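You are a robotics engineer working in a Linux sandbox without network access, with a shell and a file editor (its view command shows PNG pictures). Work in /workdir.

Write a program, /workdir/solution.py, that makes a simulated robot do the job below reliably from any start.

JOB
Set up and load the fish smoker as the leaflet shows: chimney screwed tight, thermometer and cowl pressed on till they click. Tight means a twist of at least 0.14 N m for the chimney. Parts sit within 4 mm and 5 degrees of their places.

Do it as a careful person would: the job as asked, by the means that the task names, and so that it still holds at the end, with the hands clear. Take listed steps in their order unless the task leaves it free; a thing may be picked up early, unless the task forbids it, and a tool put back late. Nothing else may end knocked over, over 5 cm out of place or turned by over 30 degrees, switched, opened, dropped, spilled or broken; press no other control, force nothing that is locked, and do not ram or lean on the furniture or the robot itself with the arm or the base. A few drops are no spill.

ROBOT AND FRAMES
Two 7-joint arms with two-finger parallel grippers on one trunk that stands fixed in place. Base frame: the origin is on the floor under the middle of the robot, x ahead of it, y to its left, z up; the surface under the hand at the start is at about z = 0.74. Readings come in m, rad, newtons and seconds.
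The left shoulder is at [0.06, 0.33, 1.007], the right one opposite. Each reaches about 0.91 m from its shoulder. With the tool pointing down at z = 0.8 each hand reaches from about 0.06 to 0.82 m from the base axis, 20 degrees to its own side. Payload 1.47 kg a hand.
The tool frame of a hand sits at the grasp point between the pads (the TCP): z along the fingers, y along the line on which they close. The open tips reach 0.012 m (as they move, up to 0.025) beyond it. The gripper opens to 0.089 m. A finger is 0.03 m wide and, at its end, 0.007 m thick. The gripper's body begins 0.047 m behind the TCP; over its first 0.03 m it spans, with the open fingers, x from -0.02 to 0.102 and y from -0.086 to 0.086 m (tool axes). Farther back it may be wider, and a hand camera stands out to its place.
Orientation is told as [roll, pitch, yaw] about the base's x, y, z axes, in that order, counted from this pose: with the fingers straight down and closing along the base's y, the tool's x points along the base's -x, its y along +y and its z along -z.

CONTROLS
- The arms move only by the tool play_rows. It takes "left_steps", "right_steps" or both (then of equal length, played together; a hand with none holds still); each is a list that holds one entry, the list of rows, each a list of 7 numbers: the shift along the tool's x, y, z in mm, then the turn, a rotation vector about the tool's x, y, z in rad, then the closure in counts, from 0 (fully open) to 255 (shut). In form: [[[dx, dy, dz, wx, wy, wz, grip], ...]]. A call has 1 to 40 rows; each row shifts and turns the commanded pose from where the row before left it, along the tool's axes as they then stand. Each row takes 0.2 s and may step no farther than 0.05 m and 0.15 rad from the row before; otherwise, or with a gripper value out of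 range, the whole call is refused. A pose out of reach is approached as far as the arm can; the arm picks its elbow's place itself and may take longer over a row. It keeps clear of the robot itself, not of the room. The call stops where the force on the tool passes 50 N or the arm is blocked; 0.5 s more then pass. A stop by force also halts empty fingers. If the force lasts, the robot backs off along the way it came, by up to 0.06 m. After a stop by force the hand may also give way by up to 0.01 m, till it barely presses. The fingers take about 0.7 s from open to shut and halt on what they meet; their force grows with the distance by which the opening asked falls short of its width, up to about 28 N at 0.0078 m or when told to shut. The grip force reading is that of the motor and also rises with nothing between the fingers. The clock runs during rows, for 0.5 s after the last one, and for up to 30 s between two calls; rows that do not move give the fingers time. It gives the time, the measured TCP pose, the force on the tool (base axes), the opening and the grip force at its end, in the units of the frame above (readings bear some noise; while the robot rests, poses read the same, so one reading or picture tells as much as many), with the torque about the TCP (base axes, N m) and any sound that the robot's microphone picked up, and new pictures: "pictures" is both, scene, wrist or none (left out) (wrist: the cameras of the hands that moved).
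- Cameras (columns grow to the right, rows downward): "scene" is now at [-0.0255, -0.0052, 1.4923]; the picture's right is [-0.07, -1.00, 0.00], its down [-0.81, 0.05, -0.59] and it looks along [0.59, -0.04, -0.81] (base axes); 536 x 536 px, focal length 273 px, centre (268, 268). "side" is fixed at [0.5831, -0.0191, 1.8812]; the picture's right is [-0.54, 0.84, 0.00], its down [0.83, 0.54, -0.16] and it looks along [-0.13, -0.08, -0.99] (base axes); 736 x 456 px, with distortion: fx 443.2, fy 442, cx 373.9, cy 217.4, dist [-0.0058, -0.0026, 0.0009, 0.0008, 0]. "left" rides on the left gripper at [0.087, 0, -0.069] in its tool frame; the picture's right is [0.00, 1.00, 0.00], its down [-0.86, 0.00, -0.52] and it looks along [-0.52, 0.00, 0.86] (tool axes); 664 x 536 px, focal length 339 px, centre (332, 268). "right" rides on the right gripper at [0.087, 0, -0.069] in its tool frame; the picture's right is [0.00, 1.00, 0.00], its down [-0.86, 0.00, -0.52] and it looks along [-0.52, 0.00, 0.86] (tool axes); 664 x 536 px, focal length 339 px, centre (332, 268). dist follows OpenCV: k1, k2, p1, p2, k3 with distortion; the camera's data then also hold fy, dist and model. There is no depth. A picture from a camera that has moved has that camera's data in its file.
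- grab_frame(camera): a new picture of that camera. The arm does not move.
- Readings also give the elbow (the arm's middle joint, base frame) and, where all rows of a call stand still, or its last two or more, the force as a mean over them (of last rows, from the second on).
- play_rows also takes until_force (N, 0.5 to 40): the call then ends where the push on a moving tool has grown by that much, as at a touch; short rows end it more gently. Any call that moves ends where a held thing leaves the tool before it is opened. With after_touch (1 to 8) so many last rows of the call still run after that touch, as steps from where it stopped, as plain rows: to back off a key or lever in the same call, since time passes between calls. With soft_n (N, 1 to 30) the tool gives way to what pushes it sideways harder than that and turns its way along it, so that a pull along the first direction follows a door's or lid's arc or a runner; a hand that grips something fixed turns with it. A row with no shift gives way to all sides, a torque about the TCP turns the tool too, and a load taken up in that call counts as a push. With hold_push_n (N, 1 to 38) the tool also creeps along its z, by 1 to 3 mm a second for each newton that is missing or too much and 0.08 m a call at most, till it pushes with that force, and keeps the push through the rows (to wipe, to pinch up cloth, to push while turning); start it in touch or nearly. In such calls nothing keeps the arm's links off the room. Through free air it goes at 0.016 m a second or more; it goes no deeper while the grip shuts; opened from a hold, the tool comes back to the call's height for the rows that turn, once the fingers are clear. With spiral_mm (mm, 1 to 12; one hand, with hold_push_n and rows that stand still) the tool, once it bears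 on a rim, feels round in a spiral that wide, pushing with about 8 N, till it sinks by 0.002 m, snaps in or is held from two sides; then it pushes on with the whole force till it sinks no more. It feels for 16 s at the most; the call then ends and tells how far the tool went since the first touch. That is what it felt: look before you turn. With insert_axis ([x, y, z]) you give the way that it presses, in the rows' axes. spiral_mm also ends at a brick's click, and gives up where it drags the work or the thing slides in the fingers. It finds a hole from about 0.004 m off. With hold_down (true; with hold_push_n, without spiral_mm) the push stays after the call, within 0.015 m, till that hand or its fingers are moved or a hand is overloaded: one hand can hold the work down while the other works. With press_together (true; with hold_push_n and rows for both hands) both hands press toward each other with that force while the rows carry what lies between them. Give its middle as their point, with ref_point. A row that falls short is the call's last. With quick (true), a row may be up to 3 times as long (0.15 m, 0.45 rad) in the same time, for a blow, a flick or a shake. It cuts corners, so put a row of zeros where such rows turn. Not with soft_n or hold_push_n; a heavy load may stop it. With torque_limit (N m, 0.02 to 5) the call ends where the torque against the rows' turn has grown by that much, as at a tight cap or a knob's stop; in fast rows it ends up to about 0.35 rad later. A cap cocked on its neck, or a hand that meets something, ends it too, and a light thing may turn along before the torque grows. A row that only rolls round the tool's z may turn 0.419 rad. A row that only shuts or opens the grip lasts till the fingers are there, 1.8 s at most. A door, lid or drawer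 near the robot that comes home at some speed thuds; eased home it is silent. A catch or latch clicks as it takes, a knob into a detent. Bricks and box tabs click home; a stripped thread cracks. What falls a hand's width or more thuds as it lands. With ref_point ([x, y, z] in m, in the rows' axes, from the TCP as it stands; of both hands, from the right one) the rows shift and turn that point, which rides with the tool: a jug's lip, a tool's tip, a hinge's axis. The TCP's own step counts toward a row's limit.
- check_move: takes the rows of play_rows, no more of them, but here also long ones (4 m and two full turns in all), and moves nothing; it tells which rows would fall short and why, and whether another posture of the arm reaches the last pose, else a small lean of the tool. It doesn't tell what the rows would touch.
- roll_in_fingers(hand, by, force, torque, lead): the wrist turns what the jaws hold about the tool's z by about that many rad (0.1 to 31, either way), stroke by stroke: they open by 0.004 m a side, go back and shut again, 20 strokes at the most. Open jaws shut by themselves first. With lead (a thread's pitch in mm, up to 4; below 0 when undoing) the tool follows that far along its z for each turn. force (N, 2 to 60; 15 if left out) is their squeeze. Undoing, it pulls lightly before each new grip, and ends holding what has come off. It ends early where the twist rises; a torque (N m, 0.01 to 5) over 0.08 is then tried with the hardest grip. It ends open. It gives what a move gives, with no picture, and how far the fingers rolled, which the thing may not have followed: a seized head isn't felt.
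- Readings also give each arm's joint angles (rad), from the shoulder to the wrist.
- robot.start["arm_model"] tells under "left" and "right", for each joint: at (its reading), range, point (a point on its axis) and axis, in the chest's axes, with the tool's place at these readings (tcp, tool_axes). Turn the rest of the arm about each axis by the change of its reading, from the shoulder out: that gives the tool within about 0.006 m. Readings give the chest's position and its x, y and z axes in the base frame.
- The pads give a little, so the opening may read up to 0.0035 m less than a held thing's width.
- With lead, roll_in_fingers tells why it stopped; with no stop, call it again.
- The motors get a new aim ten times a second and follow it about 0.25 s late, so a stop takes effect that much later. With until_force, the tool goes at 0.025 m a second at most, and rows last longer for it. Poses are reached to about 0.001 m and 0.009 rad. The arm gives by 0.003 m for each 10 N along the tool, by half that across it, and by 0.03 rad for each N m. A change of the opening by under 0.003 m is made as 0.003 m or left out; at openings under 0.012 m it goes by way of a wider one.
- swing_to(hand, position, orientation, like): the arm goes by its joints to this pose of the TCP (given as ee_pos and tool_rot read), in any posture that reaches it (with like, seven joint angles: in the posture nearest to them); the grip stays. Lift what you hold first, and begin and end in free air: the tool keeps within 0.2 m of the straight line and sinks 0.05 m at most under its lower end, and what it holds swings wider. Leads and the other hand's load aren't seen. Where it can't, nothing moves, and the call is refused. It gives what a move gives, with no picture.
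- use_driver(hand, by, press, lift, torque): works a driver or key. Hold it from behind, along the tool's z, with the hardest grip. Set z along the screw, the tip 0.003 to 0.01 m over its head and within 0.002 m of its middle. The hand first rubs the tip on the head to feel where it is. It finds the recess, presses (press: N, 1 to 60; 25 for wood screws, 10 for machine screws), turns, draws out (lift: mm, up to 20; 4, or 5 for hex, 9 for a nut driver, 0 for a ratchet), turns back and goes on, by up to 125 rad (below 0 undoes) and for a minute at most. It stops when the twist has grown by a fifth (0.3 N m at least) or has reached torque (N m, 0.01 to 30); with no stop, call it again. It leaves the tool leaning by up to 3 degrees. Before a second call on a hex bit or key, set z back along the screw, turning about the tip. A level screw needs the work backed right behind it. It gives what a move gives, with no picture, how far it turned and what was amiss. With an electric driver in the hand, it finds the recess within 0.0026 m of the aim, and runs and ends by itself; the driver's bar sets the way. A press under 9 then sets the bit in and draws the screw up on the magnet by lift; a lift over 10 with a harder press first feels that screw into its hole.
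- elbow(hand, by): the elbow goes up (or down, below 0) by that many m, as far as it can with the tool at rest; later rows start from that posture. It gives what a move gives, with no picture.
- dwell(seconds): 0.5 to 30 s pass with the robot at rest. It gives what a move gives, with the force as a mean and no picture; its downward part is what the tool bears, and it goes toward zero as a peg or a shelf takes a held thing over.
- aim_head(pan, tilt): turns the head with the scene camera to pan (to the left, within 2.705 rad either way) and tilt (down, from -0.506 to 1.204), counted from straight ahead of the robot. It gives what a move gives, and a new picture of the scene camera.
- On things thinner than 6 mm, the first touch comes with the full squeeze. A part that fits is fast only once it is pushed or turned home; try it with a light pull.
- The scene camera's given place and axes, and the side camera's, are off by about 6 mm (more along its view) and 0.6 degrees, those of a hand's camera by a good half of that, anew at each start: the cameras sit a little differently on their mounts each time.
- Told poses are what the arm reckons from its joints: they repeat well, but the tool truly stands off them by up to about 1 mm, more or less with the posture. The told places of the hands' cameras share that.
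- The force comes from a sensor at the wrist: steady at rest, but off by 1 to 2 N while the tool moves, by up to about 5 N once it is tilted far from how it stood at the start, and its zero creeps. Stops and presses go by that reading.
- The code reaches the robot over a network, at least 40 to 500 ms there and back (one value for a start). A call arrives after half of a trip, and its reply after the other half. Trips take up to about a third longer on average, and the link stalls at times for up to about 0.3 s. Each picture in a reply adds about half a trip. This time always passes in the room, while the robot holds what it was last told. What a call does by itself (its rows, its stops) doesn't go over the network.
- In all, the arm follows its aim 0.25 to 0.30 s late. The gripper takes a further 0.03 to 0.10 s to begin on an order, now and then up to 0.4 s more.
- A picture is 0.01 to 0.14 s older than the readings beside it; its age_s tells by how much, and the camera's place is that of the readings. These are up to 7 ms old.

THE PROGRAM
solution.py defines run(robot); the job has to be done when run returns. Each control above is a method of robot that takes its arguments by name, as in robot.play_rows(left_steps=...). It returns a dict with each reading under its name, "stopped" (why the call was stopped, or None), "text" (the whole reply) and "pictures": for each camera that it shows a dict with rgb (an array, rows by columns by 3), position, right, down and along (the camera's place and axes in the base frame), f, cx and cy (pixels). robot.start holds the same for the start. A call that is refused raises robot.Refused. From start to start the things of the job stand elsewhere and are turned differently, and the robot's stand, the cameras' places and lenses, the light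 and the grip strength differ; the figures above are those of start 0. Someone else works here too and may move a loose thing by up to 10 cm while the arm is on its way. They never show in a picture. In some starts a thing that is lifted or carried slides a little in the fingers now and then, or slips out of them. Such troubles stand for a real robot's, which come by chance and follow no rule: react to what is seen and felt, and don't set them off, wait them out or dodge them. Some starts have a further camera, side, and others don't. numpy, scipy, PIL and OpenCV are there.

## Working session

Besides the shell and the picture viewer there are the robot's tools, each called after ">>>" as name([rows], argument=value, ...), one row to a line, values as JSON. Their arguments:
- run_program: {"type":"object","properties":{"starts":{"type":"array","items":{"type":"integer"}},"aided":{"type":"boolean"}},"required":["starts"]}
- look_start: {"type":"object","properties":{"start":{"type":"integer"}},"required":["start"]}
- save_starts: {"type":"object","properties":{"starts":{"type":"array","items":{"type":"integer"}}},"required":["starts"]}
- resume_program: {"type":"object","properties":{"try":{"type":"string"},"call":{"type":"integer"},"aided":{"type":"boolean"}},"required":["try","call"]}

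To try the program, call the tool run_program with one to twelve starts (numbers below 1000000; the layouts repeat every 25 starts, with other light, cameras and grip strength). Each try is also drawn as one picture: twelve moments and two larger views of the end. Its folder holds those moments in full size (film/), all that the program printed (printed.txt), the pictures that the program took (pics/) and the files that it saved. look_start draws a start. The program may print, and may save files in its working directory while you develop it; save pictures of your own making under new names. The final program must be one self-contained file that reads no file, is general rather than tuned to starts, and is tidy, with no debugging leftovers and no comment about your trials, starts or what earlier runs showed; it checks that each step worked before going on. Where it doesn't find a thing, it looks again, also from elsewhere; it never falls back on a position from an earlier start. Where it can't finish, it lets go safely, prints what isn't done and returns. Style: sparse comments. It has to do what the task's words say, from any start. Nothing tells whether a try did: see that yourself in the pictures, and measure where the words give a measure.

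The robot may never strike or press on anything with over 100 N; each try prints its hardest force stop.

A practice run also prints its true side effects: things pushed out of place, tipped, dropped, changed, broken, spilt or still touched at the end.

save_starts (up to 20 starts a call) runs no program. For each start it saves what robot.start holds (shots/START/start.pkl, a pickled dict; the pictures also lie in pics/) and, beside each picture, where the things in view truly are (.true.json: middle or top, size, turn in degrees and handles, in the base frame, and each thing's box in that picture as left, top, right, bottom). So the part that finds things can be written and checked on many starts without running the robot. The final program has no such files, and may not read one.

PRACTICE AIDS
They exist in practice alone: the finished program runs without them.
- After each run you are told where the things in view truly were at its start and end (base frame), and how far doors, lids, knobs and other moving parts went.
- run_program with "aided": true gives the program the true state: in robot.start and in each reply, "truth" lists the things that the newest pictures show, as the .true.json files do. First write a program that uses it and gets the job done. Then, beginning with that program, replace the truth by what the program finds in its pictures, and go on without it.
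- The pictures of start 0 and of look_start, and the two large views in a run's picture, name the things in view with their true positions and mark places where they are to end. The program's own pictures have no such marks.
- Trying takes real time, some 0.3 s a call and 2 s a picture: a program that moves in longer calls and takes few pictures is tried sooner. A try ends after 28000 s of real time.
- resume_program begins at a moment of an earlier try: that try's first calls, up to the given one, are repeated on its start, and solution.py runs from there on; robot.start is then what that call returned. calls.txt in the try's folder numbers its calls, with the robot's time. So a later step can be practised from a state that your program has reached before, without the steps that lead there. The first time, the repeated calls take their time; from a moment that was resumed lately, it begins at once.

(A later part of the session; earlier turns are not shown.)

```bash
cd /workdir; ls runs/047_start151 | sed -n 50,200p | tr '\n' ' '; cat dev/mont.py; cat dev/tx.py; cat dev/rp.py; python dev/tx.py 047 151 180 218 | cut -c1-330
```

```text
f034_fit_chamber.jpg f035_fit_sprat.jpg f036_glance_sprat.jpg f037_held_sprat.jpg f038_fit_chamber.jpg f039_held_sprat.jpg f040_fit_chamber.jpg f041_held_sprat.jpg f042_fit_chamber.jpg f043_held_sprat.jpg f044_fit_chamber.jpg f045_held_sprat.jpg f046_fit_chamber.jpg f047_held_sprat.jpg f048_fit_chamber.jpg f049_held_sprat.jpg f050_fit_chamber.jpg f051_study_sprat.jpg f052_fit_sprat.jpg f053_glance_sprat.jpg f054_held_sprat.jpg f055_fit_chamber.jpg f056_study_sprat.jpg f057_study_sprat.jpg f058_study_sprat.jpg f059_study_sprat.jpg f060_study_sprat.jpg f061_study_sprat.jpg f062_study_sprat.jpg f063_fit_sprat.jpg f064_glance_sprat.jpg f065_held_sprat.jpg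 f066_fit_chamber.jpg f067_held_sprat.jpg f068_fit_chamber.jpg f069_fit_sprat.jpg f070_glance_sprat.jpg f071_held_sprat.jpg f072_fit_chamber.jpg f073_fit_sprat.jpg f074_glance_sprat.jpg f075_held_sprat.jpg f076_fit_chamber.jpg f077_held_sprat.jpg f078_fit_chamber.jpg f079_held_sprat.jpg f080_fit_chamber.jpg f081_fit_chamber.jpg f082_fit_sprat.jpg f083_fit_sprat.jpg f084_glance_sprat.jpg f085_held_sprat.jpg f086_fit_chamber.jpg f087_held_sprat.jpg f088_fit_chamber.jpg f089_fit_chamber.jpg f090_fit_sprat.jpg f091_study_sprat.jpg f092_study_sprat.jpg f093_study_sprat.jpg f094_fit_sprat.jpg f095_glance_sprat.jpg f096_held_sprat.jpg f097_fit_chamber.jpg f098_study_sprat.jpg f099_study_sprat.jpg f100_study_sprat.jpg f101_study_sprat.jpg f102_study_sprat.jpg f103_study_sprat.jpg f104_study_sprat.jpg f105_study_sprat.jpg f106_study_sprat.jpg f107_study_sprat.jpg f108_study_sprat.jpg f109_study_sprat.jpg f110_study_sprat.jpg f111_study_sprat.jpg f112_study_sprat.jpg f113_study_sprat.jpg f114_study_sprat.jpg f115_study_sprat.jpg film film.png fits.pkl log.txt pics printed.txt solution.py texts.txt import sys,glob
from PIL import Image, ImageDraw
# usage: mont.py out cols scale rot files...
out,cols,sc,rot=sys.argv[1],int(sys.argv[2]),float(sys.argv[3]),int(sys.argv[4])
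fs=sys.argv[5:]
ims=[Image.open(f).convert('RGB').rotate(rot) for f in fs]
w=int(max(i.width for i in ims)*sc);h=int(max(i.height for i in ims)*sc)
W=Image.new('RGB',(w*cols,h*((len(ims)+cols-1)//cols)))
for i,im in enumerate(ims):
    im=im.resize((int(im.width*sc),int(im.height*sc)),Image.LANCZOS)
    ImageDraw.Draw(im).text((3,3),fs[i].split('/')[-1],fill=(255,255,0))
    W.paste(im,((i%cols)*w,(i//cols)*h))
W.save(out)
import sys,re,glob
# tx.py run start [from to] : compact call list ; tx.py run : notable lines
def calls(d):
    for b in open(d+'/texts.txt').read().split('--- ')[1:]:
        L=b.strip().split('\n');yield int(L[0].split()[0]),L[0],{l.split(':')[0]:l.split(':',1)[1].strip() for l in L[1:] if ':' in l},L[1:]
odd=lambda L:[l for l in L if not re.match(r'time|left_|right_|chest|head pan|(left|right) joints allow|stops so far|hardest press|strokes|fingers rolled|heard: snap|stopped: the twist',l) and 'changed by as much' not in l]
r=int(sys.argv[1])
if len(sys.argv)==2:
    for d in sorted(glob.glob(f'/workdir/runs/{r:03d}_start*')):
        for n,h,v,L in calls(d):
            for l in odd(L): print(d[-8:],n,l[:150])
else:
    a,b=map(int,sys.argv[3:5]);prev={}
    for n,h,v,L in calls(f'/workdir/runs/{r:03d}_start{sys.argv[2]}'):
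        if a<=n<=b:
            for s in('left','right'):
                if any(prev.get(s+k,'')[:5]!=v[s+k][:5] for k in('_opening',)) or prev.get(s+'_ee_pos') is None or max(abs(x-y) for x,y in zip(eval(prev[s+'_ee_pos']),eval(v[s+'_ee_pos'])))>0.0008:
                    print(n,h.split()[1][:5],s[0],*[v[s+k].replace(' ','') for k in('_ee_pos','_tool_rot','_force','_opening')],*([v[s+'_joint angles'].replace(' ',''),v[s+'_elbow']] if len(sys.argv)>5 else []),'T' if any('changed by' in l for l in L) else '',*[l[:90] for l in odd(L)])
        prev=v
from rs import *
from fl import scene
def setup(run,start,k,n,z0,frun=None):
    J=scene(pickle.load(open(glob.glob(f'/workdir/runs/{run:03d}_start{start}/ck_{k:03d}_*')[0],'rb')))
    for h in J.hands:
        J.state[h.name+'_ee_pos']=h.rest[:3,3]/1000;J.state[h.name+'_tool_rot']=Rotation.from_matrix(h.rest[:3,:3]@DOWN).as_euler('xyz')
    p=min(J.rods,key=lambda r:norm(r.pose[:2,3]-z0));T=[x[2] for x in stream(frun or run,start,n) if x[0]==n][0];p.set(T,None);return J,p
def report(J,p):
    for h in J.hands:
        for G in (p.grips,p.spares):
            poses=np.array([p.pose@g.pose for g in G]);O=J.obstacles(p)
            room=[clearance(T,gripper_balls(g.wide),O)[0] for T,g in zip(poses,G)]
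            c=rate(h.chain,poses,[g.wide for g in G],O,HOVER);r=h.chain.solve(poses)[1]
            print(h.name,[(round(T[2,2],1),round(a),round(b,1),round(d,1)) for T,a,b,d in zip(poses,room,r,c) if T[2,2]<-0.45])
    t=time.time();print('direct',J.plan(p)[0],'stopover',J.stopover(p) is not None,round(time.time()-t))
if __name__=='__main__':
    np.set_printoptions(legacy='1.25')
    J,p=setup(43,218,99,2,(710,178),46);report(J,p)
180 play_ r [0.6249,0.2107,0.9012] [-0.014,0.965,3.065] [0.2,0.2,0.2] 0.0159 
181 play_ r [0.649,0.2092,0.884] [-0.016,0.962,3.056] [-0.4,0.6,0.6] 0.0159 
184 play_ r [0.6778,0.2074,0.8643] [-0.016,0.962,3.063] [-0.4,0.2,0.7] 0.0159 
185 play_ r [0.6778,0.2073,0.8642] [-0.014,0.962,3.064] [-0.3,0.1,0.6] 0.006 
186 play_ r [0.6615,-0.009,1.099] [-0.012,0.965,-2.307] [0.5,0.2,-0.2] 0.006 
188 play_ r [0.642,-0.2215,1.0403] [-0.005,0.96,-1.396] [0.2,0.2,0.2] 0.006 
191 play_ r [0.6426,-0.2193,1.0346] [0.0,0.988,-1.393] [0.5,0.2,0.1] 0.006 
192 play_ r [0.6428,-0.2193,0.9242] [0.007,0.996,-1.386] [0.4,0.2,0.1] 0.006 
194 play_ r [0.6427,-0.2199,0.9226] [0.002,0.993,-1.389] [-0.3,-0.1,3.0] 0.006 
195 play_ r [0.6434,-0.2205,0.9193] [-0.003,0.998,-1.391] [0.0,-0.2,2.3] 0.006 T
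196 play_ r [0.6423,-0.2191,0.9257] [0.004,0.984,-1.386] [0.4,-1.5,0.1] 0.006 
198 play_ r [0.6423,-0.2184,0.9205] [-0.003,0.981,-1.389] [-0.6,-2.6,3.6] 0.006 
199 play_ r [0.6426,-0.2185,0.9197] [-0.007,0.983,-1.391] [0.4,-0.7,1.6] 0.006 T
200 play_ r [0.6417,-0.2182,0.9232] [0.009,0.956,-1.389] [0.9,-1.2,-0.7] 0.006 
202 play_ r [0.6428,-0.2179,0.9213] [-0.003,0.96,-1.389] [-0.1,-3.8,2.4] 0.006 
204 play_ r [0.642,-0.2159,0.9236] [-0.016,0.943,-1.412] [0.5,-3.9,-0.7] 0.006 
206 play_ r [0.6427,-0.2175,0.9227] [0.005,0.941,-1.384] [0.2,-3.0,1.7] 0.006 
208 play_ r [0.6415,-0.2175,0.9257] [0.007,0.928,-1.387] [1.0,-3.0,-0.8] 0.006 
210 play_ r [0.6438,-0.2177,0.9217] [-0.021,0.955,-1.409] [-2.6,-3.6,3.4] 0.006 
212 play_ r [0.6439,-0.2173,0.9231] [-0.009,0.939,-1.396] [-3.2,-2.0,-0.7] 0.006 
214 play_ r [0.6428,-0.218,0.9231] [0.004,0.939,-1.381] [0.4,0.0,0.3] 0.006 
215 play_ r [0.6416,-0.2182,0.9221] [0.012,0.946,-1.375] [2.8,0.7,3.4] 0.006 
216 play_ r [0.6415,-0.2187,0.9202] [-0.002,0.949,-1.384] [2.8,-0.1,1.4] 0.006 T
217 play_ r [0.6406,-0.2182,0.9249] [-0.014,0.936,-1.391] [-0.1,0.0,-0.3] 0.006 
```

```bash
cd /workdir; cd runs/047_start151; python ../../dev/mont.py /tmp/m.jpg 2 0.9 0 f035* f036* f037* f039* f041* f043*; cd ../..; python dev/mont.py /tmp/m2.jpg 1 0.8 0 runs/047_start151/f051*
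```

```text
(no output)
```

View /tmp/m.jpg

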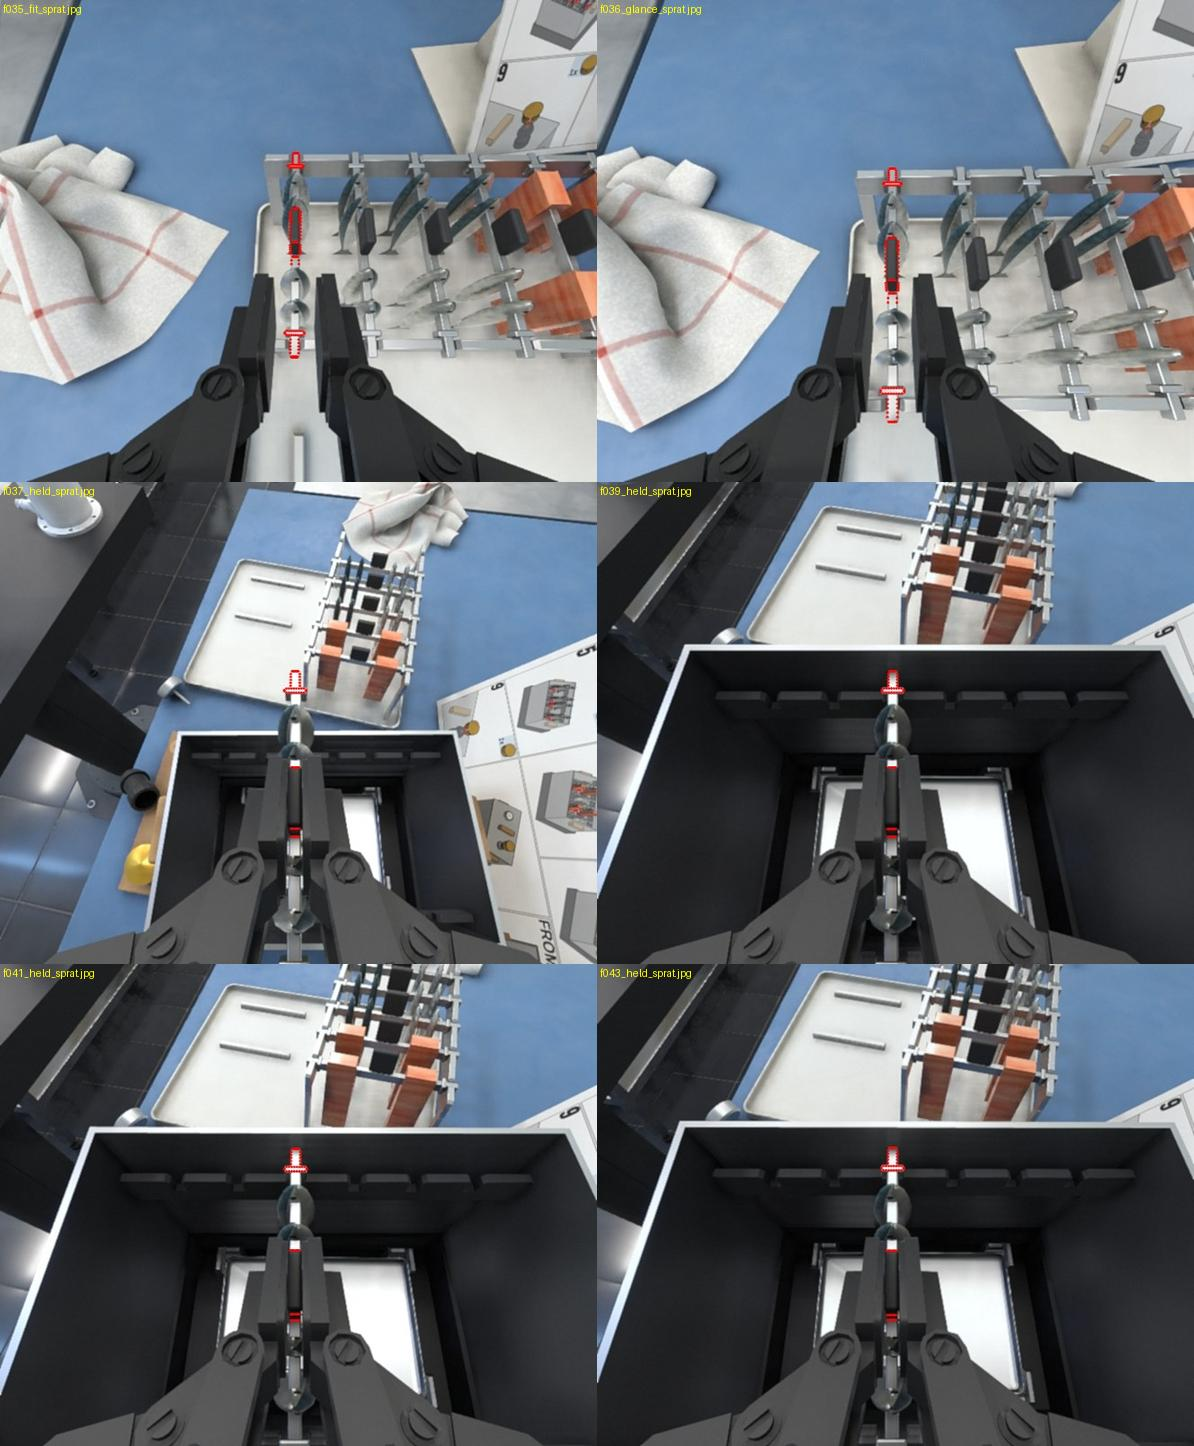

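```bash
cd /workdir; cat dev/d.py dev/world.py | head -120; cat dev/dbg.py
```

```text
import sys,glob,json,pickle,os,time
for _f in sorted(glob.glob('/workdir/src/*.py')): exec(compile(open(_f).read(),_f,'exec'))
np.set_printoptions(precision=2,suppress=True,linewidth=200)
def told(c):
    return frame(np.array(c['position'])*1000,c['along'],c['down'])
def loadpic(f):
    c=json.load(open(f[:-4]+'.json'));c['rgb']=cv2.imread(f)[:,:,::-1].copy();return c
def save(f,ims,cols=2):
    h=max(i.shape[0] for i in ims);w=max(i.shape[1] for i in ims)
    W=np.zeros((h*((len(ims)+cols-1)//cols),w*cols,3),np.uint8)
    for k,i in enumerate(ims): W[k//cols*h:k//cols*h+i.shape[0],k%cols*w:k%cols*w+i.shape[1]]=i
    cv2.imwrite(f,W[:,:,::-1])
def overlay(v,items,sc=4,gamma=0.75,pad=15,maxw=620,dots=True,full=False,text=''):
    P=[v.trace(s,T)[1] for s,T in items];uv=np.vstack(P)
    if not len(uv) and not full: return np.zeros((5,5,3),np.uint8)
    lo=np.zeros(2,int) if full else np.maximum(uv.min(0)-pad,0).astype(int);hi=np.array(v.rgb.shape[1::-1]) if full else (uv.max(0)+pad).astype(int)
    im=v.rgb[lo[1]:hi[1],lo[0]:hi[0]];sc=min(sc,maxw/max(im.shape[1],im.shape[0]*1.2))
    im=cv2.resize((255*(im/255.)**gamma).astype(np.uint8),None,fx=sc,fy=sc,interpolation=cv2.INTER_CUBIC if sc>1 else cv2.INTER_AREA)
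    if dots:
      for k,p in enumerate(P):
        for q in ((p-lo+0.5)*sc-0.5): cv2.circle(im,tuple(np.round(q*8).astype(int)),8,[(255,0,0),(0,255,0),(255,0,255),(255,255,0)][k%4],-1,cv2.LINE_AA,3)
    if text: cv2.putText(im,text,(3,13),0,0.45,(255,255,0),1,cv2.LINE_AA)
    return im
def plane(v,O,ex,ey,res=0.25,gamma=0.8,grid=10,axes=(0,1)):
    a=np.arange(ex[0],ex[1],res);b=np.arange(ey[1],ey[0],-res)
    A,B=np.meshgrid(a,b);P=np.zeros(A.shape+(3,));P[...,axes[0]]=A;P[...,axes[1]]=B
    uv=v.project(apply(O,P)).astype(np.float32)
    im=cv2.remap(v.rgb,uv[...,0],uv[...,1],cv2.INTER_CUBIC);im=(255*(im/255.)**gamma).astype(np.uint8)
    if grid:
        o=im.copy()
        for g in range(int(np.ceil(ex[0]/grid))*grid,int(ex[1])+1,grid):
            x=int(round((g-ex[0])/res));cv2.line(o,(x,0),(x,o.shape[0]),(0,255,0),1)
            for i in (im,o): cv2.putText(i,str(g),(x+1,10),0,0.33,(255,0,0))
        for g in range(int(np.ceil(ey[0]/grid))*grid,int(ey[1])+1,grid):
            y=int(round((ey[1]-g)/res));cv2.line(o,(0,y),(o.shape[1],y),(0,255,0),1)
            for i in (im,o): cv2.putText(i,str(g),(1,y-1),0,0.33,(255,0,0))
        im=cv2.addWeighted(im,0.75,o,0.25,0)
    return im
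def show(T): return f'{T[:3,3].round(2)} {np.degrees(Rotation.from_matrix(T[:3,:3]).as_euler("xyz")).round(2)}'
def delta(A,B):
    D=inv(A)@B;return np.r_[D[:3,3],np.degrees(rotvec(D))]
FM=np.ones((536,664),np.uint8)
for sx in (1,-1):
    cv2.fillPoly(FM,[np.array([[332+sx*(x-332),y] for x,y in [(0,536),(0,470),(50,455),(140,320),(195,318),(225,400),(195,500),(332,500),(332,536)]],np.int32)],0)
def fitdims(views,make,d,free,T,spread,mounts=None,widths=(2.5,2,1.5,1,1,0.8),verbose=True):
    """joint pose, dims (and camera mount) fit"""
    d=dict(d);spread=np.array(spread,float);C=np.eye(4);T0=[v.T.copy() for v in views];d0=dict(d)
    for w in widths:
        S=make(**d);A=[];b=[];m=[]
        S2=[make(**{**d,f:d[f]+0.01}) for f in free]
        for v in views:
            pts,pix,n=v.trace(S,T)
            if not len(pts): continue
            eye=apply(inv(T),v.eye);E=S.outline(eye)[:,:3]
            idx=np.array([np.argmin(((E-p)**2).sum(1)) for p in pts])
            J=v.slopes(T,pts,n)
            JD=[]
            for s in S2:
                E2=s.outline(eye)[:,:3]
                if len(E2)!=len(E): JD.append(np.zeros(len(pts)));continue
                JD.append((J[:,:3]*(E2[idx]-E[idx])/0.01).sum(1))
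            JM=-v.slopes(v.T,apply(inv(v.T)@T,pts),n) if mounts else np.zeros((len(pts),6))
            o,me=peaks(v.contrast(pix,n,int(2*w+2)),w)
            A.append(np.column_stack([J,JM]+JD));b.append(o);m.append(me)
        A=np.vstack(A);b=np.concatenate(b);m=np.concatenate(m)
        st=np.r_[0.1/(spread+1e-4)**2,np.full(6,1e-3),np.full(len(free),0.05)];x=np.zeros(A.shape[1])
        for _ in range(6):
            W=A.T*m/(1+((b-A@x)/(0.5*w))**2);x=np.linalg.solve(W@A+np.diag(st),W@b)
        T=nudged(T,x[:6]);C=nudged(C,x[6:12])
        for v,t in zip(views,T0): v.T=t@C
        for f,e in zip(free,x[12:]): d[f]+=e
    if verbose:
        print(show(T),'score',m.mean().round(3),'med',np.median(np.abs(b)).round(2),{f:round(float(d[f]),2) for f in free})
        if mounts: print('mount change',delta(np.eye(4),C))
    return T,d,C
from scipy.optimize import least_squares
def collect(views,S,Ts,w=1.0):
    obs=[]
    for v,T in zip(views,Ts):
        pts,pix,n=v.trace(S,T);E=S.outline(apply(inv(T),v.eye))[:,:3]
        idx=np.array([np.argmin(((E-p)**2).sum(1)) for p in pts])
        o,me=peaks(v.contrast(pix,n,4),w);obs.append((idx,pix+n*o[:,None],n,np.sqrt(me)))
    return obs
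def truth(s):
    out={}
    for c in ('side','scene','left','right'):
        f=f'/workdir/shots/{s}/pics/000_{c}.true.json'
        if os.path.exists(f):
            for t in json.load(open(f))['things']:
                l=out.setdefault(t['name'],[])
                if not any(t['centre']==u['centre'] for u in l): l.append(t)
    return out
from d import *
def from_truth(t):
    """name -> list of poses in my object frames"""
    out={}
    for n,l in t.items():
        for u in l:
            c=np.array(u['centre'])*1000;y=rad(u['yaw']);z=u['foot_top_z'][0]*1000
            if n in('thermometer','chimney','chimney cowl'):
                a=rad(u['tilt']);T=pose(c,Z*y)@pose(turn=Y*a)
            elif 'rod' in n and n!='rod stand': T=flat(c[0],c[1],838,y)
            elif n=='drip plate': T=flat(c[0],c[1],c[2]-13,y)
            else: T=flat(c[0],c[1],z,y)
            out.setdefault(n,[]).append(T)
    return out
class Fake:
    def __init__(s,start): s.start=start
def fences(box):
    x,y=box[:2,3]
    return [(Shape([line((0,0,0),(1,0,0))],[[[0,-330,-50],[200,330,290]]]),pose((x+125,y,740),Y*np.arctan(0.45))),
            (Shape([line((0,0,0),(1,0,0))],[[[-900,-200,0],[900,0,900]]]),pose((x,y-550,740)))]
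def job_of(s):
    st=pickle.load(open(f'/workdir/shots/{s}/start.pkl','rb'));J=Scene(Fake(st));P=from_truth(truth(s))
    for p in J.parts:
        if P.get(p.name): p.set(P[p.name].pop(0),None)
    R=J.sprats+J.salmon;c=np.mean([r.pose[:3,3] for r in R],0)
    J.stand.set(flat(c[0],c[1],740,yaw_of(R[0].pose)),None)
    for h in J.hands:
        J.state[h.name+'_ee_pos']=h.rest[:3,3]/1000;J.state[h.name+'_tool_rot']=Rotation.from_matrix(h.rest[:3,:3]@DOWN).as_euler('xyz')


# ---------------------------------------------------------------- dev
import pickle,time,base64,traceback
np.set_printoptions(precision=1,suppress=True,linewidth=200)
def _delta(A,B):
    D=inv(A)@B;return np.r_[D[:3,3],np.degrees(rotvec(D))]
_N=[0]
_print=print
def print(*a,show=True,**k):
    _print(*a,file=open('log.txt','a'))
    if a and str(a[0]).startswith(('Trying','Giving','Not done','The smoker')): _print(*a)
def _draw(tag,views,items):
    ims=[]
    for v in views:
        im=v.rgb.copy()
        for k,p in enumerate(items(v)):
            for q in p: cv2.circle(im,tuple(np.round(q*8).astype(int)),6,[(255,0,0),(0,255,0)][k%2],-1,cv2.LINE_AA,3)
        ims.append(im)
    cv2.imwrite(f'f{_N[0]:03d}_{tag}.jpg',np.hstack(ims)[:,:,::-1],[1,88])
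def _log(self,kind,part,*a):
    n=part.name.split()[-1] if 'rod' not in part.name else part.name.split()[0];t=f"{self.state['time']:.0f}/{self.hands[0].robot.n}"
    if kind in('fit','held','study','glance'):
        views,T,score=a;_N[0]+=1
        print(t,_N[0],kind,n,_delta(part.pose,T) if kind!='study' else (T[:3,3],T[:3,2].round(2).tolist()),round(score,2),flush=True)
        _draw(kind+'_'+n,views if kind=='study' else views[-1:],lambda v:[v.trace(part.shape,T,self.things(part))[1]])
        with open('fits.pkl','ab') as f: pickle.dump((_N[0],kind,part.name,T if kind=='study' else part.pose,T,score,[(cv2.imencode('.png',v.rgb)[1],v.T,v.f,v.centre,np.packbits(v.free),[([p.name for p in self.parts if p.shape is a][0],b) for a,b in v.loads]) for v in views],[(p.name,p.pose) for p in self.parts if p.local is not None and p is not part]),f)
    elif kind=='locate':
        T=a[1];print(t,'locate',n,None if T is None else (T[:3,3],round(np.degrees(yaw_of(T)))),round(a[2],2))
    elif kind=='grip':
        h=a[0];print(t,'grip',n,h.name,round(h.opening,1),h.read('grasp_force'),'short',round(a[1],1),'lean',round(np.degrees(angle(h.pose[:3,2],-Z))),h.read('force'),h.read('joint angles'))
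    elif kind=='down':
        h,g=a;print(t,'down',n,h.pose[:3,3]-g[:3,3],np.degrees(rotvec(h.pose@inv(g))).round(2).tolist(),h.read('force'),(self.state['stopped'] or '')[:40])
    else: print(t,kind,n,*[np.array(x) if isinstance(x,tuple) else x for x in a])
Scene.log=_log
class Counted:
    def __init__(s,r,n=0): s.r,s.n,s.start,s.Refused=r,n,r.start,r.Refused
    def __getattr__(s,k):
        def f(**a):
            s.n+=1;out=getattr(s.r,k)(**a)
            if k!='grab_frame': open('texts.txt','a').write(f"--- {s.n} {k} { {x:y for x,y in a.items() if 'steps' not in x} }\n{out['text']}\n")
            return out
        return f
def _ckpt(J,tag):
    ix=lambda o:None if o is None else (J.parts+J.hands).index(o)
    d=dict(n=J.hands[0].robot.n,state={k:v for k,v in J.state.items() if k not in('pictures','truth')},hands=[(h.mount,h.grip,ix(h.load),h.origin and (h.origin[0],ix(h.origin[1])),h.width) for h in J.hands],
      parts=[(ix(p.on),p.local,ix(p.base),p.place,p.done) for p in J.parts])
    pickle.dump(d,open(f"ck_{d['n']:03d}_{tag}.pkl",'wb'))
def _restore(cls,robot,blob):
    d=pickle.loads(base64.b64decode(blob));R=Counted(robot,d['n']);R.start={**d['state'],**robot.start};J=cls(R);A=J.parts+J.hands;ob=lambda i:None if i is None else A[i]
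    for h,(m,g,l,o,*w) in zip(J.hands,d['hands']): h.mount,h.grip,h.load,h.origin,h.width=m,g,ob(l),o and (o[0],ob(o[1])),(w or [27.6])[0]
    for p,(o,l,b,pl,dn) in zip(J.parts,d['parts']): p.on,p.local,p.base,p.place,p.done=ob(o),l,ob(b),pl,dn
    return J
_seat,_survey,_share,_pick=Job.seat,Job.survey,Job.share,Job.pick
_SKIP=[False]
def _d(J,p):
    if p.done: return
    _SKIP[0]=False;_seat(J,p);_ckpt(J,p.name.replace(' ','_'))
def _s(J,*a):
    if _SKIP[0] and len(a)>2 and not (len(a)==3 and not J.chimney.done and 'lid' in CKNAME): return
    _survey(J,*a);_ckpt(J,'survey')
def _p(J,p):
    for h in J.hands:
        if h.load is p: return h
    return _pick(J,p)
Job.seat,Job.survey,Job.pick=_d,_s,_p
Job.share=lambda J,P: list(P) if _SKIP[0] and any(p.done for p in P) else _share(J,P)
_room=Job.make_room
Job.make_room=lambda J: J.chamber.done or _room(J)
_giveup=Job.assemble
def _a(J):
    try: _giveup(J)
    except Trouble: raise
    except Exception: print(traceback.format_exc());_print(traceback.format_exc());raise
Job.assemble=_a
def _job(robot):
    _SKIP[0]=bool(CK)
    return _restore(Job,robot,CK) if CK else Job(Counted(robot))
def run(robot): _job(robot).run()
CK=None;CKNAME=''
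```

```bash
cd /workdir; cat src/20_see.py
```

```text
# ---------------------------------------------------------------- shapes

def line(a, b, gap=5.0):
    """Edge samples: rows of a point and a direction."""
    a, b = np.array(a, float), np.array(b, float)
    n = max(2, int(norm(b - a) / gap))
    return np.c_[a + np.outer((np.arange(n) + 0.5) / n, b - a), np.tile(unit(b - a), (n, 1))]


def oblong(a, b, z, corner=0.0, gap=5.0, at=(0, 0)):
    sides = [line((corner - a, s * b, z), (a - corner, s * b, z), gap) for s in (1, -1)]
    sides += [line((s * a, corner - b, z), (s * a, b - corner, z), gap) for s in (1, -1)]
    return np.vstack(sides) + [*at, 0, 0, 0, 0]


def uprights(a, b, low, high, gap=5.0):
    return mirrored(line((a, b, low), (a, b, high), gap))


def ring(r, z, n=24, at=(0, 0)):
    a = np.arange(n) * 2 * np.pi / n
    return np.c_[at[0] + r * np.cos(a), at[1] + r * np.sin(a), np.full(n, z), -np.sin(a), np.cos(a), np.zeros(n)]


def mirrored(edges):
    return np.vstack([edges * [x, y, 1, x, y, 1] for x in (1, -1) for y in (1, -1)])


def block(a, b, low, high, at=(0, 0)):
    return [[at[0] - a, at[1] - b, low], [at[0] + a, at[1] + b, high]]


def walls(a, b, thick, low, high):
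    return ([block(a, thick / 2, low, high, (0, s * (b - thick / 2))) for s in (1, -1)]
            + [block(thick / 2, b, low, high, (s * (a - thick / 2), 0)) for s in (1, -1)])


class Shape:
    """Sharp edges to look for, blocks that fill the body, and marks at which a colour shows."""

    def __init__(self, edges, blocks, colour=None, marks=()):
        self.edges, self.colour, self.marks = np.vstack(edges), colour, np.array(marks, float)
        self.blocks = np.array(blocks, float)
        self.bounds = self.blocks[:, 0].min(0), self.blocks[:, 1].max(0)

    def skin(self):
        """Points on the edges of the blocks, as balls without size."""
        points = np.vstack([grid(*[np.linspace(a, b, 2 + int((b - a) / 30)) for a, b in box.T]) for box in self.blocks])
        return np.c_[points, np.zeros(len(points))]

    def outline(self, eye):
        return self.edges

    def hides(self, points, eye):
        way = (eye - points + 1e-9)[:, None]
        t = [(side - points[:, None]) / way for side in (self.blocks[:, 0] + 0.4, self.blocks[:, 1] - 0.4)]
        enter, leave = np.minimum(*t).max(2), np.maximum(*t).min(2)
        return ((leave > enter) & (leave > 0) & (enter < 1)).any(1)

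    def distance(self, points):
        out = np.maximum(self.blocks[:, 0] - points[..., None, :], points[..., None, :] - self.blocks[:, 1])
        return (norm(np.maximum(out, 0), axis=-1) + np.minimum(out.max(-1), 0)).min(-1)


class Round(Shape):
    """A turned part: stacked cylinders (radius, low, high) and circular edges (radius, height)."""

    def __init__(self, stack, rings, colour, marks):
        super().__init__([ring(r, z, int(8 + 1.3 * r)) for r, z in rings], [block(r, r, *z) for r, *z in stack], colour, marks)
        self.stack = np.array(stack, float)
        self.flanks = np.vstack([line((r, 0, low), (r, 0, high), 3) for r, low, high in stack if high - low > 3])

    def skin(self):
        points = np.vstack([ring(r, z, 16)[:, :3] for r, *ends in self.stack for z in ends])
        return np.c_[points, np.zeros(len(points))]

    def outline(self, eye):
        r, z = self.flanks[:, 0], self.flanks[:, 2]
        spread = np.arccos(np.minimum(r / (norm(eye[:2]) + 1e-9), 1))
        sides = [np.arctan2(eye[1], eye[0]) + s * spread for s in (1, -1)]
        return np.vstack([self.edges] + [np.c_[r * np.cos(a), r * np.sin(a), z, self.flanks[:, 3:]] for a in sides])

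    def hides(self, points, eye):
        steps = np.arange(1, 50, 1.5)[:, None]
        return (self.distance(points[:, None] + unit(eye - points)[:, None] * steps) < -0.3).any(1)

    def distance(self, points):
        r, z = norm(points[..., :2], axis=-1)[..., None], points[..., 2:]
        side, end = r - self.stack[:, 0], np.maximum(self.stack[:, 1] - z, z - self.stack[:, 2])
        return (np.hypot(np.maximum(side, 0), np.maximum(end, 0)) + np.minimum(np.maximum(side, end), 0)).min(-1)


# ---------------------------------------------------------------- pictures

def sample(image, pixels):
    flat_list = np.ascontiguousarray(pixels.reshape(len(pixels), -1, 2), np.float32)
    values = cv2.remap(image, flat_list, None, cv2.INTER_LINEAR, borderMode=cv2.BORDER_REPLICATE)
    return values.reshape(pixels.shape[:-1] + image.shape[2:])


class View:
    """A picture, the camera's pose, the pixels that the gripper leaves free, and what it held (shape, pose)."""

    def __init__(self, picture, T, free=None, loads=()):
        self.rgb, self.T, self.f, self.loads = picture["rgb"], T, picture["f"], loads
        self.centre = np.array([picture["cx"], picture["cy"]]) - 0.5
        self.smooth = cv2.GaussianBlur(self.rgb.astype(np.float32), (0, 0), 0.7)
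        self.free = np.ones(self.rgb.shape[:2], np.uint8) if free is None else free.copy()
        self.free[:4] = self.free[-4:] = self.free[:, :4] = self.free[:, -4:] = 0

    @property
    def eye(self):
        return self.T[:3, 3]

    def project(self, points):
        local = apply(inv(self.T), points)
        return np.clip(local[..., :2] / np.maximum(local[..., 2:], 1e-3), -9, 9) * self.f + self.centre

    def sees(self, pixels):
        return sample(self.free, pixels) > 0

    def trace(self, shape, T, others=()):
        """The shape's visible edge samples: points, pixels and normals in the picture."""
        eye = apply(inv(T), self.eye)
        edges = shape.outline(eye)
        points = apply(T, edges[:, :3])
        pixels = self.project(points)
        tangent = self.project(apply(T, edges[:, :3] + edges[:, 3:])) - pixels
        seen = self.sees(pixels) & (norm(np.cross(edges[:, 3:], unit(eye - edges[:, :3])), axis=1) > 0.25)
        seen[seen] = ~shape.hides(edges[seen, :3], eye)
        for other, U in [*others, *[load for load in self.loads if load[0] is not shape]]:
            seen[seen] = ~other.hides(apply(inv(U), points[seen]), apply(inv(U), self.eye))
        return edges[seen, :3], pixels[seen], unit(tangent[seen, ::-1] * [-1, 1])

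    def contrast(self, pixels, normals, reach):
        """Edge strength across each sample, in half pixels from -reach to reach."""
        across = np.arange(-reach - 0.5, reach + 0.6, 0.5)[:, None, None] * normals[:, None, None]
        aside = np.array([-2.0, -1, 0, 1, 2])[:, None] * (normals[:, ::-1] * [-1, 1])[:, None, None]
        strip = sample(self.smooth, pixels[:, None, None] + across + aside)
        profile = strip.mean(2)
        slant = norm(strip[:, 1:-1, 3] - strip[:, 1:-1, 1], axis=2) / 2
        return np.maximum(norm(profile[:, 2:] - profile[:, :-2], axis=2) - slant, 0) / np.sqrt(3)

    def slopes(self, T, points, normals):
        """Pixels that the samples move along their normals for each mm and degree that the shape moves."""
        to_camera = inv(self.T) @ T
        local = apply(to_camera, points)
        rate = np.c_[normals, -np.sum(normals * local[:, :2], 1) / local[:, 2]] * self.f / local[:, 2:]
        rate = rate @ to_camera[:3, :3]
        return np.c_[rate, np.cross(points, rate) * rad(1)]


def nudged(T, step):
    return T @ pose(step[:3], rad(step[3:]))


def gather(views, shape, T, pivot, reach, others):
    slopes, strength = [np.zeros((0, 6))], [np.zeros((0, 4 * reach + 1))]
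    for view in views:
        points, pixels, normals = view.trace(shape, T @ inv(pivot), others)
        if len(points):
            slopes.append(view.slopes(T, apply(inv(pivot), points), normals))
            strength.append(view.contrast(pixels, normals, reach))
    return np.vstack(slopes), np.vstack(strength)


def peaks(strength, width):
    """Offset in pixels and weight of the edge nearest to each sample."""
    offsets = (np.arange(strength.shape[1]) - strength.shape[1] // 2)[1:-1] / 2
    a, b, c = strength[:, :-2], strength[:, 1:-1], strength[:, 2:]
    merit = ((b >= a) & (b > c)) * b / (b + 5) * np.exp(-0.5 * (offsets / width) ** 2)
    at = np.arange(len(b)), merit.argmax(1)
    return offsets[at[1]] + 0.25 * (a - c)[at] / np.minimum((a - 2 * b + c)[at], -1e-6), merit[at]


def search(slopes, strength, spread):
    """The step within the spread that lays most samples on edges."""
    rng = np.random.default_rng(0)
    merit, middle = (strength / (strength + 6)).astype(np.float32), strength.shape[1] // 2
    rows = np.arange(len(merit)) * merit.shape[1]
    steps = rng.uniform(-1, 1, (2500, 6)) * spread
    steps[0] = 0
    for blur, keep, scatter in ((3, 40, 0.22), (2, 25, 0.12), (1, 12, 0.06), (0.5, 5, 0.03), (0.5, 1, 0)):
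        soft = cv2.GaussianBlur(merit, (15, 1), blur).ravel()
        at = np.clip(np.rint(2 * steps @ slopes.T) + middle, 0, 2 * middle).astype(int)
        best = steps[np.argsort(-soft[rows + at].sum(1))[:keep]]
        steps = np.vstack([best, np.repeat(best, 30, 0) + rng.normal(0, scatter, (30 * keep, 6)) * spread])
        steps = np.clip(steps, -1.2 * spread, 1.2 * spread)
    return best[0]


def fit(views, shape, T, spread, others=(), pivot=np.eye(4)):
    """Lays the shape's edges on those in the pictures. The spread tells how far the guess may be off, in mm
    and degrees along the axes of the pivot. Gives the pose and the share of the edges that were found."""
    spread, start = np.array(spread, float), T @ pivot
    slopes, _ = gather(views, shape, start, pivot, 1, others)
    if len(slopes) < 12:
        return T, 0.0
    reach = int(np.clip(np.percentile(norm(slopes * spread, axis=1), 90) * 1.3 + 2, 3, 45))
    slopes, strength = gather(views, shape, start, pivot, reach, others)
    some = slice(None, None, 1 + len(slopes) // 700)
    total = search(slopes[some], strength[some], spread)
    for width in (1.6, 1.2, 0.9, 0.9):
        slopes, strength = gather(views, shape, nudged(start, total), pivot, 4, others)
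        if len(slopes) < 12:
            return T, 0.0
        offsets, merit = peaks(strength, width)
        step, stiff = np.zeros(6), 0.1 / (spread + 1e-4) ** 2
        for _ in range(4):
            weighted = slopes.T * merit / (1 + ((offsets - slopes @ step) / 0.6) ** 2)
            step = np.linalg.solve(weighted @ slopes + np.diag(stiff), weighted @ offsets - stiff * total)
        total = total + step
    return nudged(start, total) @ inv(pivot), float(merit.mean())
```

```bash
cd /workdir/dev; cat rs.py fl.py; grep -n "def fits" -A16 *.py | head -50; cat ../src/25_search.py | head -40; cat ../src/30_gripper.py ../src/60_plan.py
```

```text
from world import *
def dark(rgb): return colourless(rgb)*ramp(rgb[...,1],150,100)
def stream(run,start,lim=10**9):
    with open(f'/workdir/runs/{run:03d}_start{start}/fits.pkl','rb') as f:
        while True:
            try: n,kind,name,T0,T,score,vs,others=pickle.load(f)
            except EOFError: return
            if kind!='study' or 'rod' not in name or n>lim: continue
            V=[]
            for png,VT,ff,c,free,*loads in vs:
                rgb=cv2.imdecode(png,1);V.append(View({'rgb':rgb,'f':ff,'cx':c[0]+.5,'cy':c[1]+.5},VT,np.unpackbits(free)[:rgb.shape[0]*rgb.shape[1]].reshape(rgb.shape[:2])))
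            yield n,globals()[SH[name]],T,score,V,[(globals()[SH[a]],b) for a,b in others]
def med(V,P):
    return np.median(np.concatenate([sample(v.smooth,v.project(P))[:,1] for v in V]))
if __name__=='__main__':
  for run,start in [(43,213),(43,216),(43,217),(43,218),(43,219),(43,220),(43,221)]:
    for n,S,T,score,V,O in stream(run,start):
        if score<0.36: continue
        _,e=fit(V,S,T,(.1,.1,.1,.1,.1,.1),O);M=apply(T,S.marks);B=apply(T,grid([0],(-62,-16,-6,0,6,16,62),[0]))
        sk=S.skin();room=clearance(T,sk,O)[0]
        print(start,n,T[:3,3].round(),T[:3,2].round(1),'score %.2f edge %.2f black %.2f dark %.2f tab %3.0f bar %3.0f room %.0f n %d'%(score,e,tint(V,black,M),tint(V,dark,M),med(V,M),med(V,B),room,sum(len(v.trace(S,T,O)[0]) for v in V)),flush=True)
from world import *
import re
def cases(run=42,per=2):
    out=[];seen={}
    for f in sorted(glob.glob(f'/workdir/runs/{run:03d}_*/fell_*.pkl'),key=lambda f:(os.path.dirname(f),int(re.findall(r'\d+',f)[-1]))):
        n,fell,tr,VV=pickle.load(open(f,'rb'));d=os.path.dirname(f);k=(d,n,int(fell[0,3]));seen[k]=seen.get(k,0)+1
        if seen[k]>per: continue
        N=int(re.findall(r'\d+',f)[-1])
        cks=sorted(glob.glob(d+'/ck_*'));ck=pickle.load(open([c for c in cks if int(os.path.basename(c)[3:6])<N][-1],'rb'));ck0=pickle.load(open(cks[0],'rb'))
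        out.append((f[len('/workdir/runs/'):],n,fell,[np.array(u['centre'])*1000 for u in tr if u['name']==n],VV,ck,ck0))
    return out
def views(VV):
    V=[]
    for png,T,f,c,free in VV:
        rgb=cv2.imdecode(png,1);V.append(View(dict(rgb=rgb,f=f,cx=c[0]+.5,cy=c[1]+.5),T,np.unpackbits(free)[:rgb.shape[0]*rgb.shape[1]].reshape(rgb.shape[:2])))
    return V
class R:
    Refused=Exception
    def __init__(s,st): s.start=st
def scene(ck):
    J=Job(R(ck['state']));A=J.parts+J.hands;ob=lambda i:None if i is None else A[i]
    for p,(o,l,b,pl,dn) in zip(J.parts,ck['parts']): p.on,p.local,p.base,p.place,p.done=ob(o),l,ob(b),pl,dn
    J.log=lambda *a:None
    return J
MID={'wood chip pan':11,'drip plate':13,'smoke chamber':67,'smoker lid':19}
if __name__=='__main__':
  for f,n,fell,tr,VV,ck,ck0 in cases():
    J=scene(ck0);V=views(VV);P=[p for p in J.parts if p.name==n];p=min(P,key=lambda p:norm(p.pose-fell))
    back=(p.pose-fell)[:3,3]*[1,1,0];F=shifted(fell,min(60,norm(back))*unit(back))
    t=time.time();G=guess_askew(V,p.shape,F);Fs=[fit(V,p.shape,T,p.spread) for T in G];T,s=max(Fs,key=second)
    print(f,n,round(time.time()-t,1),'err',min(norm(apply(T,MID[n]*Z)-c) for c in tr).round(),round(s,2),show(T),flush=True)
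world.py:32:def fits(run,start='*'):
world.py-33-    out={}
world.py-34-    with open(glob.glob(f'/workdir/runs/{run:03d}_start{start}/fits.pkl')[0],'rb') as f:
world.py-35-        while True:
world.py-36-            try: n,kind,name,T0,T,score,vs,others=pickle.load(f)
world.py-37-            except EOFError: return out
world.py-38-            V=[]
world.py-39-            for png,VT,ff,c,free,*loads in vs:
world.py-40-                rgb=cv2.imdecode(png,1);V.append(View({'rgb':rgb,'f':ff,'cx':c[0]+.5,'cy':c[1]+.5},VT,np.unpackbits(free)[:rgb.shape[0]*rgb.shape[1]].reshape(rgb.shape[:2]),[(globals()[SH[a]],b) for a,b in (loads[0] if loads else [])]))
world.py-41-            out[n]=dict(kind=kind,name=name,shape=globals()[SH[name]],T0=T0,T=T,score=score,views=V,others=[(globals()[SH[a]],b) for a,b in others])
world.py-42-def jointdims(items,make,d,free,widths=(2,1.5,1.5,1,1,0.8,0.8),dim_stiff=0.05):
world.py-43-    """items: [views, T, spread, others]; shared dims, separate poses"""
world.py-44-    d=dict(d)
world.py-45-    for w in widths:
world.py-46-        S=make(**d);S2=[make(**{**d,f:d[f]+0.01}) for f in free];A=[];b=[];m=[];n6=6*len(items)
world.py-47-        for k,(views,T,spread,others) in enumerate(items):
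world.py-48-            for v in views:


# ---------------------------------------------------------------- searching

BINS, RANDOM = 12, np.random.default_rng(0)


def edge_maps(smooth, tolerance):
    """For each direction, how near a clean edge of that direction is to each pixel."""
    gx, gy = [cv2.Sobel(smooth, -1, *d) / 4 for d in ((1, 0), (0, 1))]
    xx, xy, yy = [cv2.GaussianBlur(cv2.transform(g, np.full((1, 3), 1 / 3)), (0, 0), 0.8)
                  for g in (gx * gx, gx * gy, gy * gy)]
    strength, twice = np.hypot(xx - yy, 2 * xy) ** 0.5, np.arctan2(2 * xy, xx - yy)
    strength = strength ** 2 / (strength ** 2 + 50)
    disc = cv2.getStructuringElement(cv2.MORPH_ELLIPSE, (2 * (tolerance // 2) + 1,) * 2)
    maps = np.array([cv2.GaussianBlur(cv2.dilate(strength * np.maximum(np.cos(twice - a), 0) ** 4, disc), (0, 0),
                                      0.4 * tolerance) for a in np.arange(BINS, dtype=np.float32) * 2 * np.pi / BINS])
    return maps - maps.mean(0)


def bins(normals):
    return np.rint(np.arctan2(normals[..., 1], normals[..., 0]) / np.pi * BINS).astype(int) % BINS


def directions(n):
    z, a = 1 - (2 * np.arange(n) + 1) / n, np.arange(n) * np.pi * (3 - 5 ** 0.5)
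    return np.c_[np.sqrt(1 - z * z) * np.cos(a), np.sqrt(1 - z * z) * np.sin(a), z]


def grid(*axes):
    return np.stack(np.meshgrid(*axes, indexing="ij"), -1).reshape(-1, len(axes))


def summits(scores, keep, apart):
    """Row and column of the highest places that lie well apart."""
    scores, found = scores.astype(np.float32), []
    for _ in range(keep):
        found.append(np.unravel_index(scores.argmax(), scores.shape))
        cv2.circle(scores, (int(found[-1][1]), int(found[-1][0])), int(apart), -9, -1)
    return found


# ---------------------------------------------------------------- the gripper

MOUNT = frame((86.7, 0, -69.4), (-0.5166, 0, 0.8562), (-0.8562, 0, -0.5166))
FINGER_EDGES = np.vstack([
    line((11, 54.85, 8), (11, 54.87, -5), 1.4), line((11, 55.9, -9), (11, 55.97, -27), 1.5),
    line((15.54, 47, 10.93), (15.54, 51.5, 10.93), 0.7), line((11, 44.35, 11.64), (-9, 44.38, 11.64), 1.5),
    line((-14.36, 44.34, 6), (-14.36, 44.34, -23), 1.5), line((12.2, 65.24, -39.8), (12.2, 62.08, -36.6), 0.55)])
FINGERS = Shape([FINGER_EDGES, FINGER_EDGES * [1, -1, 1, 1, -1, 1]], [block(1, 1, -200, -199)])


def find_mount(pictures):
    """Where the camera truly sits on the gripper, from the outline of the open fingers."""
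    view = View({**pictures[0], "rgb": np.max([p["rgb"] for p in pictures], axis=0)}, MOUNT)
    T, _ = fit([view], FINGERS, np.eye(4), [6, 6, 15, 0.1, 0.1, 0.7], pivot=MOUNT)
    return inv(T) @ MOUNT


def gripper_balls(opening):
    """Balls (x, y, z, radius) that fill the gripper and the wrist."""
    y, z = opening / 2, tip_reach(opening)
    elbow = np.array([np.interp(opening, (5, 36, 89), v) for v in ((47, 60, 78), (-40, -50, -68))])
    heel = np.array([y + 27, z - 60])
    finger = [(x, y + 4, z - 4, 4) for x in (-12.5, -6, 0, 6, 12.5)]
    finger += [(x, y + 5.5, z - back, 5.5) for x in (-11, 0, 11) for back in (12, 20, 28, 36)]
    finger += [(x, *at, 8) for x in (-8, 8) for at in ((y + 11, z - 48), heel, (heel + elbow) / 2, elbow)]
    body = [(0, side, -72, 24) for side in (-28, 0, 28)] + [(4, side, -100, 32) for side in (-24, 24)]
    body += [(0, 0, -back, r) for back, r in ((135, 46), (170, 42), (205, 45), (247, 56))]
    body += [(-44, side, -back, 17) for side in (-8, 8) for back in (98, 116)] + [(93, 0, -86, 24), (62, 0, -110, 16)]
    return np.vstack([finger, np.array(finger) * [1, -1, 1, 1], body])


class Balls(Shape):
    def __init__(self, balls):
        self.balls = balls
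        self.bounds = (balls[:, :3] - balls[:, 3:]).min(0), (balls[:, :3] + balls[:, 3:]).max(0)

    def hides(self, points, eye):
        way = (eye - points)[:, None]
        out = self.balls[:, :3] - points[:, None]
        t = np.clip((out * way).sum(2) / (way * way).sum(2), 0, 1)
        return (norm(out - t[..., None] * way, axis=2) < self.balls[:, 3] + 1).any(1)

    def distance(self, points):
        return (norm(points[..., None, :] - self.balls[:, :3], axis=-1) - self.balls[:, 3]).min(-1)


def free_pixels(picture, mount, opening):
    free = np.ones(picture["rgb"].shape[:2], np.uint8)
    balls = gripper_balls(opening)[:50]
    for (x, y, z), r in zip(apply(inv(mount), balls[:, :3]), balls[:, 3]):
        if z > 2 * r:
            middle = (int(picture["cx"] + picture["f"] * x / z), int(picture["cy"] + picture["f"] * y / z))
            cv2.circle(free, middle, int(picture["f"] * (r + 1.5) / z), 0, -1)
    free[-36:] = 0
    return free


def clearance(poses, balls, things):
    """For each pose, how far the balls stay from the table and the things (shape, pose); big balls keep a margin."""
    poses = np.array(poses).reshape(-1, 4, 4)
    points = np.einsum("nij,bj->nbi", poses[:, :3, :3], balls[:, :3]) + poses[:, None, :3, 3]
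    room = points[..., 2] - TABLE
    for shape, T in things:
        local = apply(inv(T), points)
        near = norm(np.maximum(np.maximum(shape.bounds[0] - local, local - shape.bounds[1]), 0), axis=2) < balls[:, 3] + 25
        room[near] = np.minimum(room[near], shape.distance(local[near]))
    return (room - balls[:, 3] - np.clip(balls[:, 3] - 6, 0, 4)).min(1)


# ---------------------------------------------------------------- planning

HOVER, APPROACH, CLEAR, RELEASE = 65.0, 35.0, 42.0, 3.0
CLUTTER = Shape([oblong(1000, 1000, 55)], [block(1000, 1000, 0, 55)]), pose(TABLE * Z)
OPEN_HAND = Balls(gripper_balls(89))


def backed(poses, by):
    return poses @ pose(-Z * by)


def sweep(a, b, long_way, bend):
    """Poses from a to b, turning about the vertical the short or the long way, on a path bent aside."""
    whole = Rotation.from_matrix(b[:3, :3] @ a[:3, :3].T)
    spin = wrap(2 * np.arctan2(*whole.as_quat()[2:]))
    tilt = (Rotation.from_rotvec(-spin * Z) * whole).as_rotvec()
    spin -= long_way * np.copysign(2 * np.pi, spin)
    way = b[:3, 3] - a[:3, 3]
    n = 2 + int(max((norm(way) + 2 * norm(bend)) / 35, np.hypot(spin, norm(tilt)) / 0.135))
    return np.array([pose(a[:3, 3] + s * way + np.sin(np.pi * s) * bend, s * spin * Z) @ pose(turn=s * tilt)
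                     @ pose(turn=a[:3, :3]) for s in np.linspace(0, 1, n)])


def route(chain, start, goal, balls, things):
    """A low, clear way: straight up, across above any small thing that is not known, straight down.
    At the edge of the reach it leaves the last of the climb till it is under way."""
    def clear(path):
        return clearance(path, balls, [*things, CLUTTER]).min() > 10

    inward = unit((chain.shoulder - (start[:3, 3] + goal[:3, 3]) / 2) * [1, 1, 0])
    for bend, long_way in itertools.product((0, 70, 150), (False, True)):
        paths = (sweep(*[shifted(T, Z * max(0, level - T[2, 3])) for T in (start, goal)], long_way, bend * inward)
                 for level in np.arange(min(goal[2, 3], 950), 1200, 15))
        for path in itertools.islice(filter(clear, paths), 0, 5, 2):
            for _ in range(5):
                reached = np.isfinite(chain.solve(path)[1])
                if reached[int(path[0, 2, 3] <= start[2, 3]):].all():
                    return [*path, goal]
                path[:, 2, 3] -= min(15, path[0, 2, 3] - start[2, 3]) * np.maximum(1 - np.arange(len(path)) / 3, 0)
                if not reached[3:].all() or not clear(path):
                    break
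    return None


def rate(chain, poses, widths, things, back, margin=0.0):
    """The cost of working at each pose, infinite where it is out of reach, or blocked on the way back or up."""
    room = np.full(len(poses), np.inf)
    ways = [(by, 0) for by in (0, 15, 30) if by < back] + list(itertools.product({0, back}, (0, 12, 25, 45, 70, 100, 140)))
    for width, (by, up) in itertools.product(set(widths), ways):
        mine = (np.array(widths) == width) & (room > margin)
        if mine.any():
            room[mine] = np.minimum(room[mine], clearance(shifted(backed(poses[mine], by), up * Z), gripper_balls(width), things))
    cost, free = np.full(len(poses), np.inf), room > margin
    if free.any():
        reach = chain.solve(np.vstack([poses[free], backed(poses[free], back)]))[1].reshape(2, -1).mean(0)
        cost[free] = 5 / (room[free] + 0.5) + reach
    return cost
```

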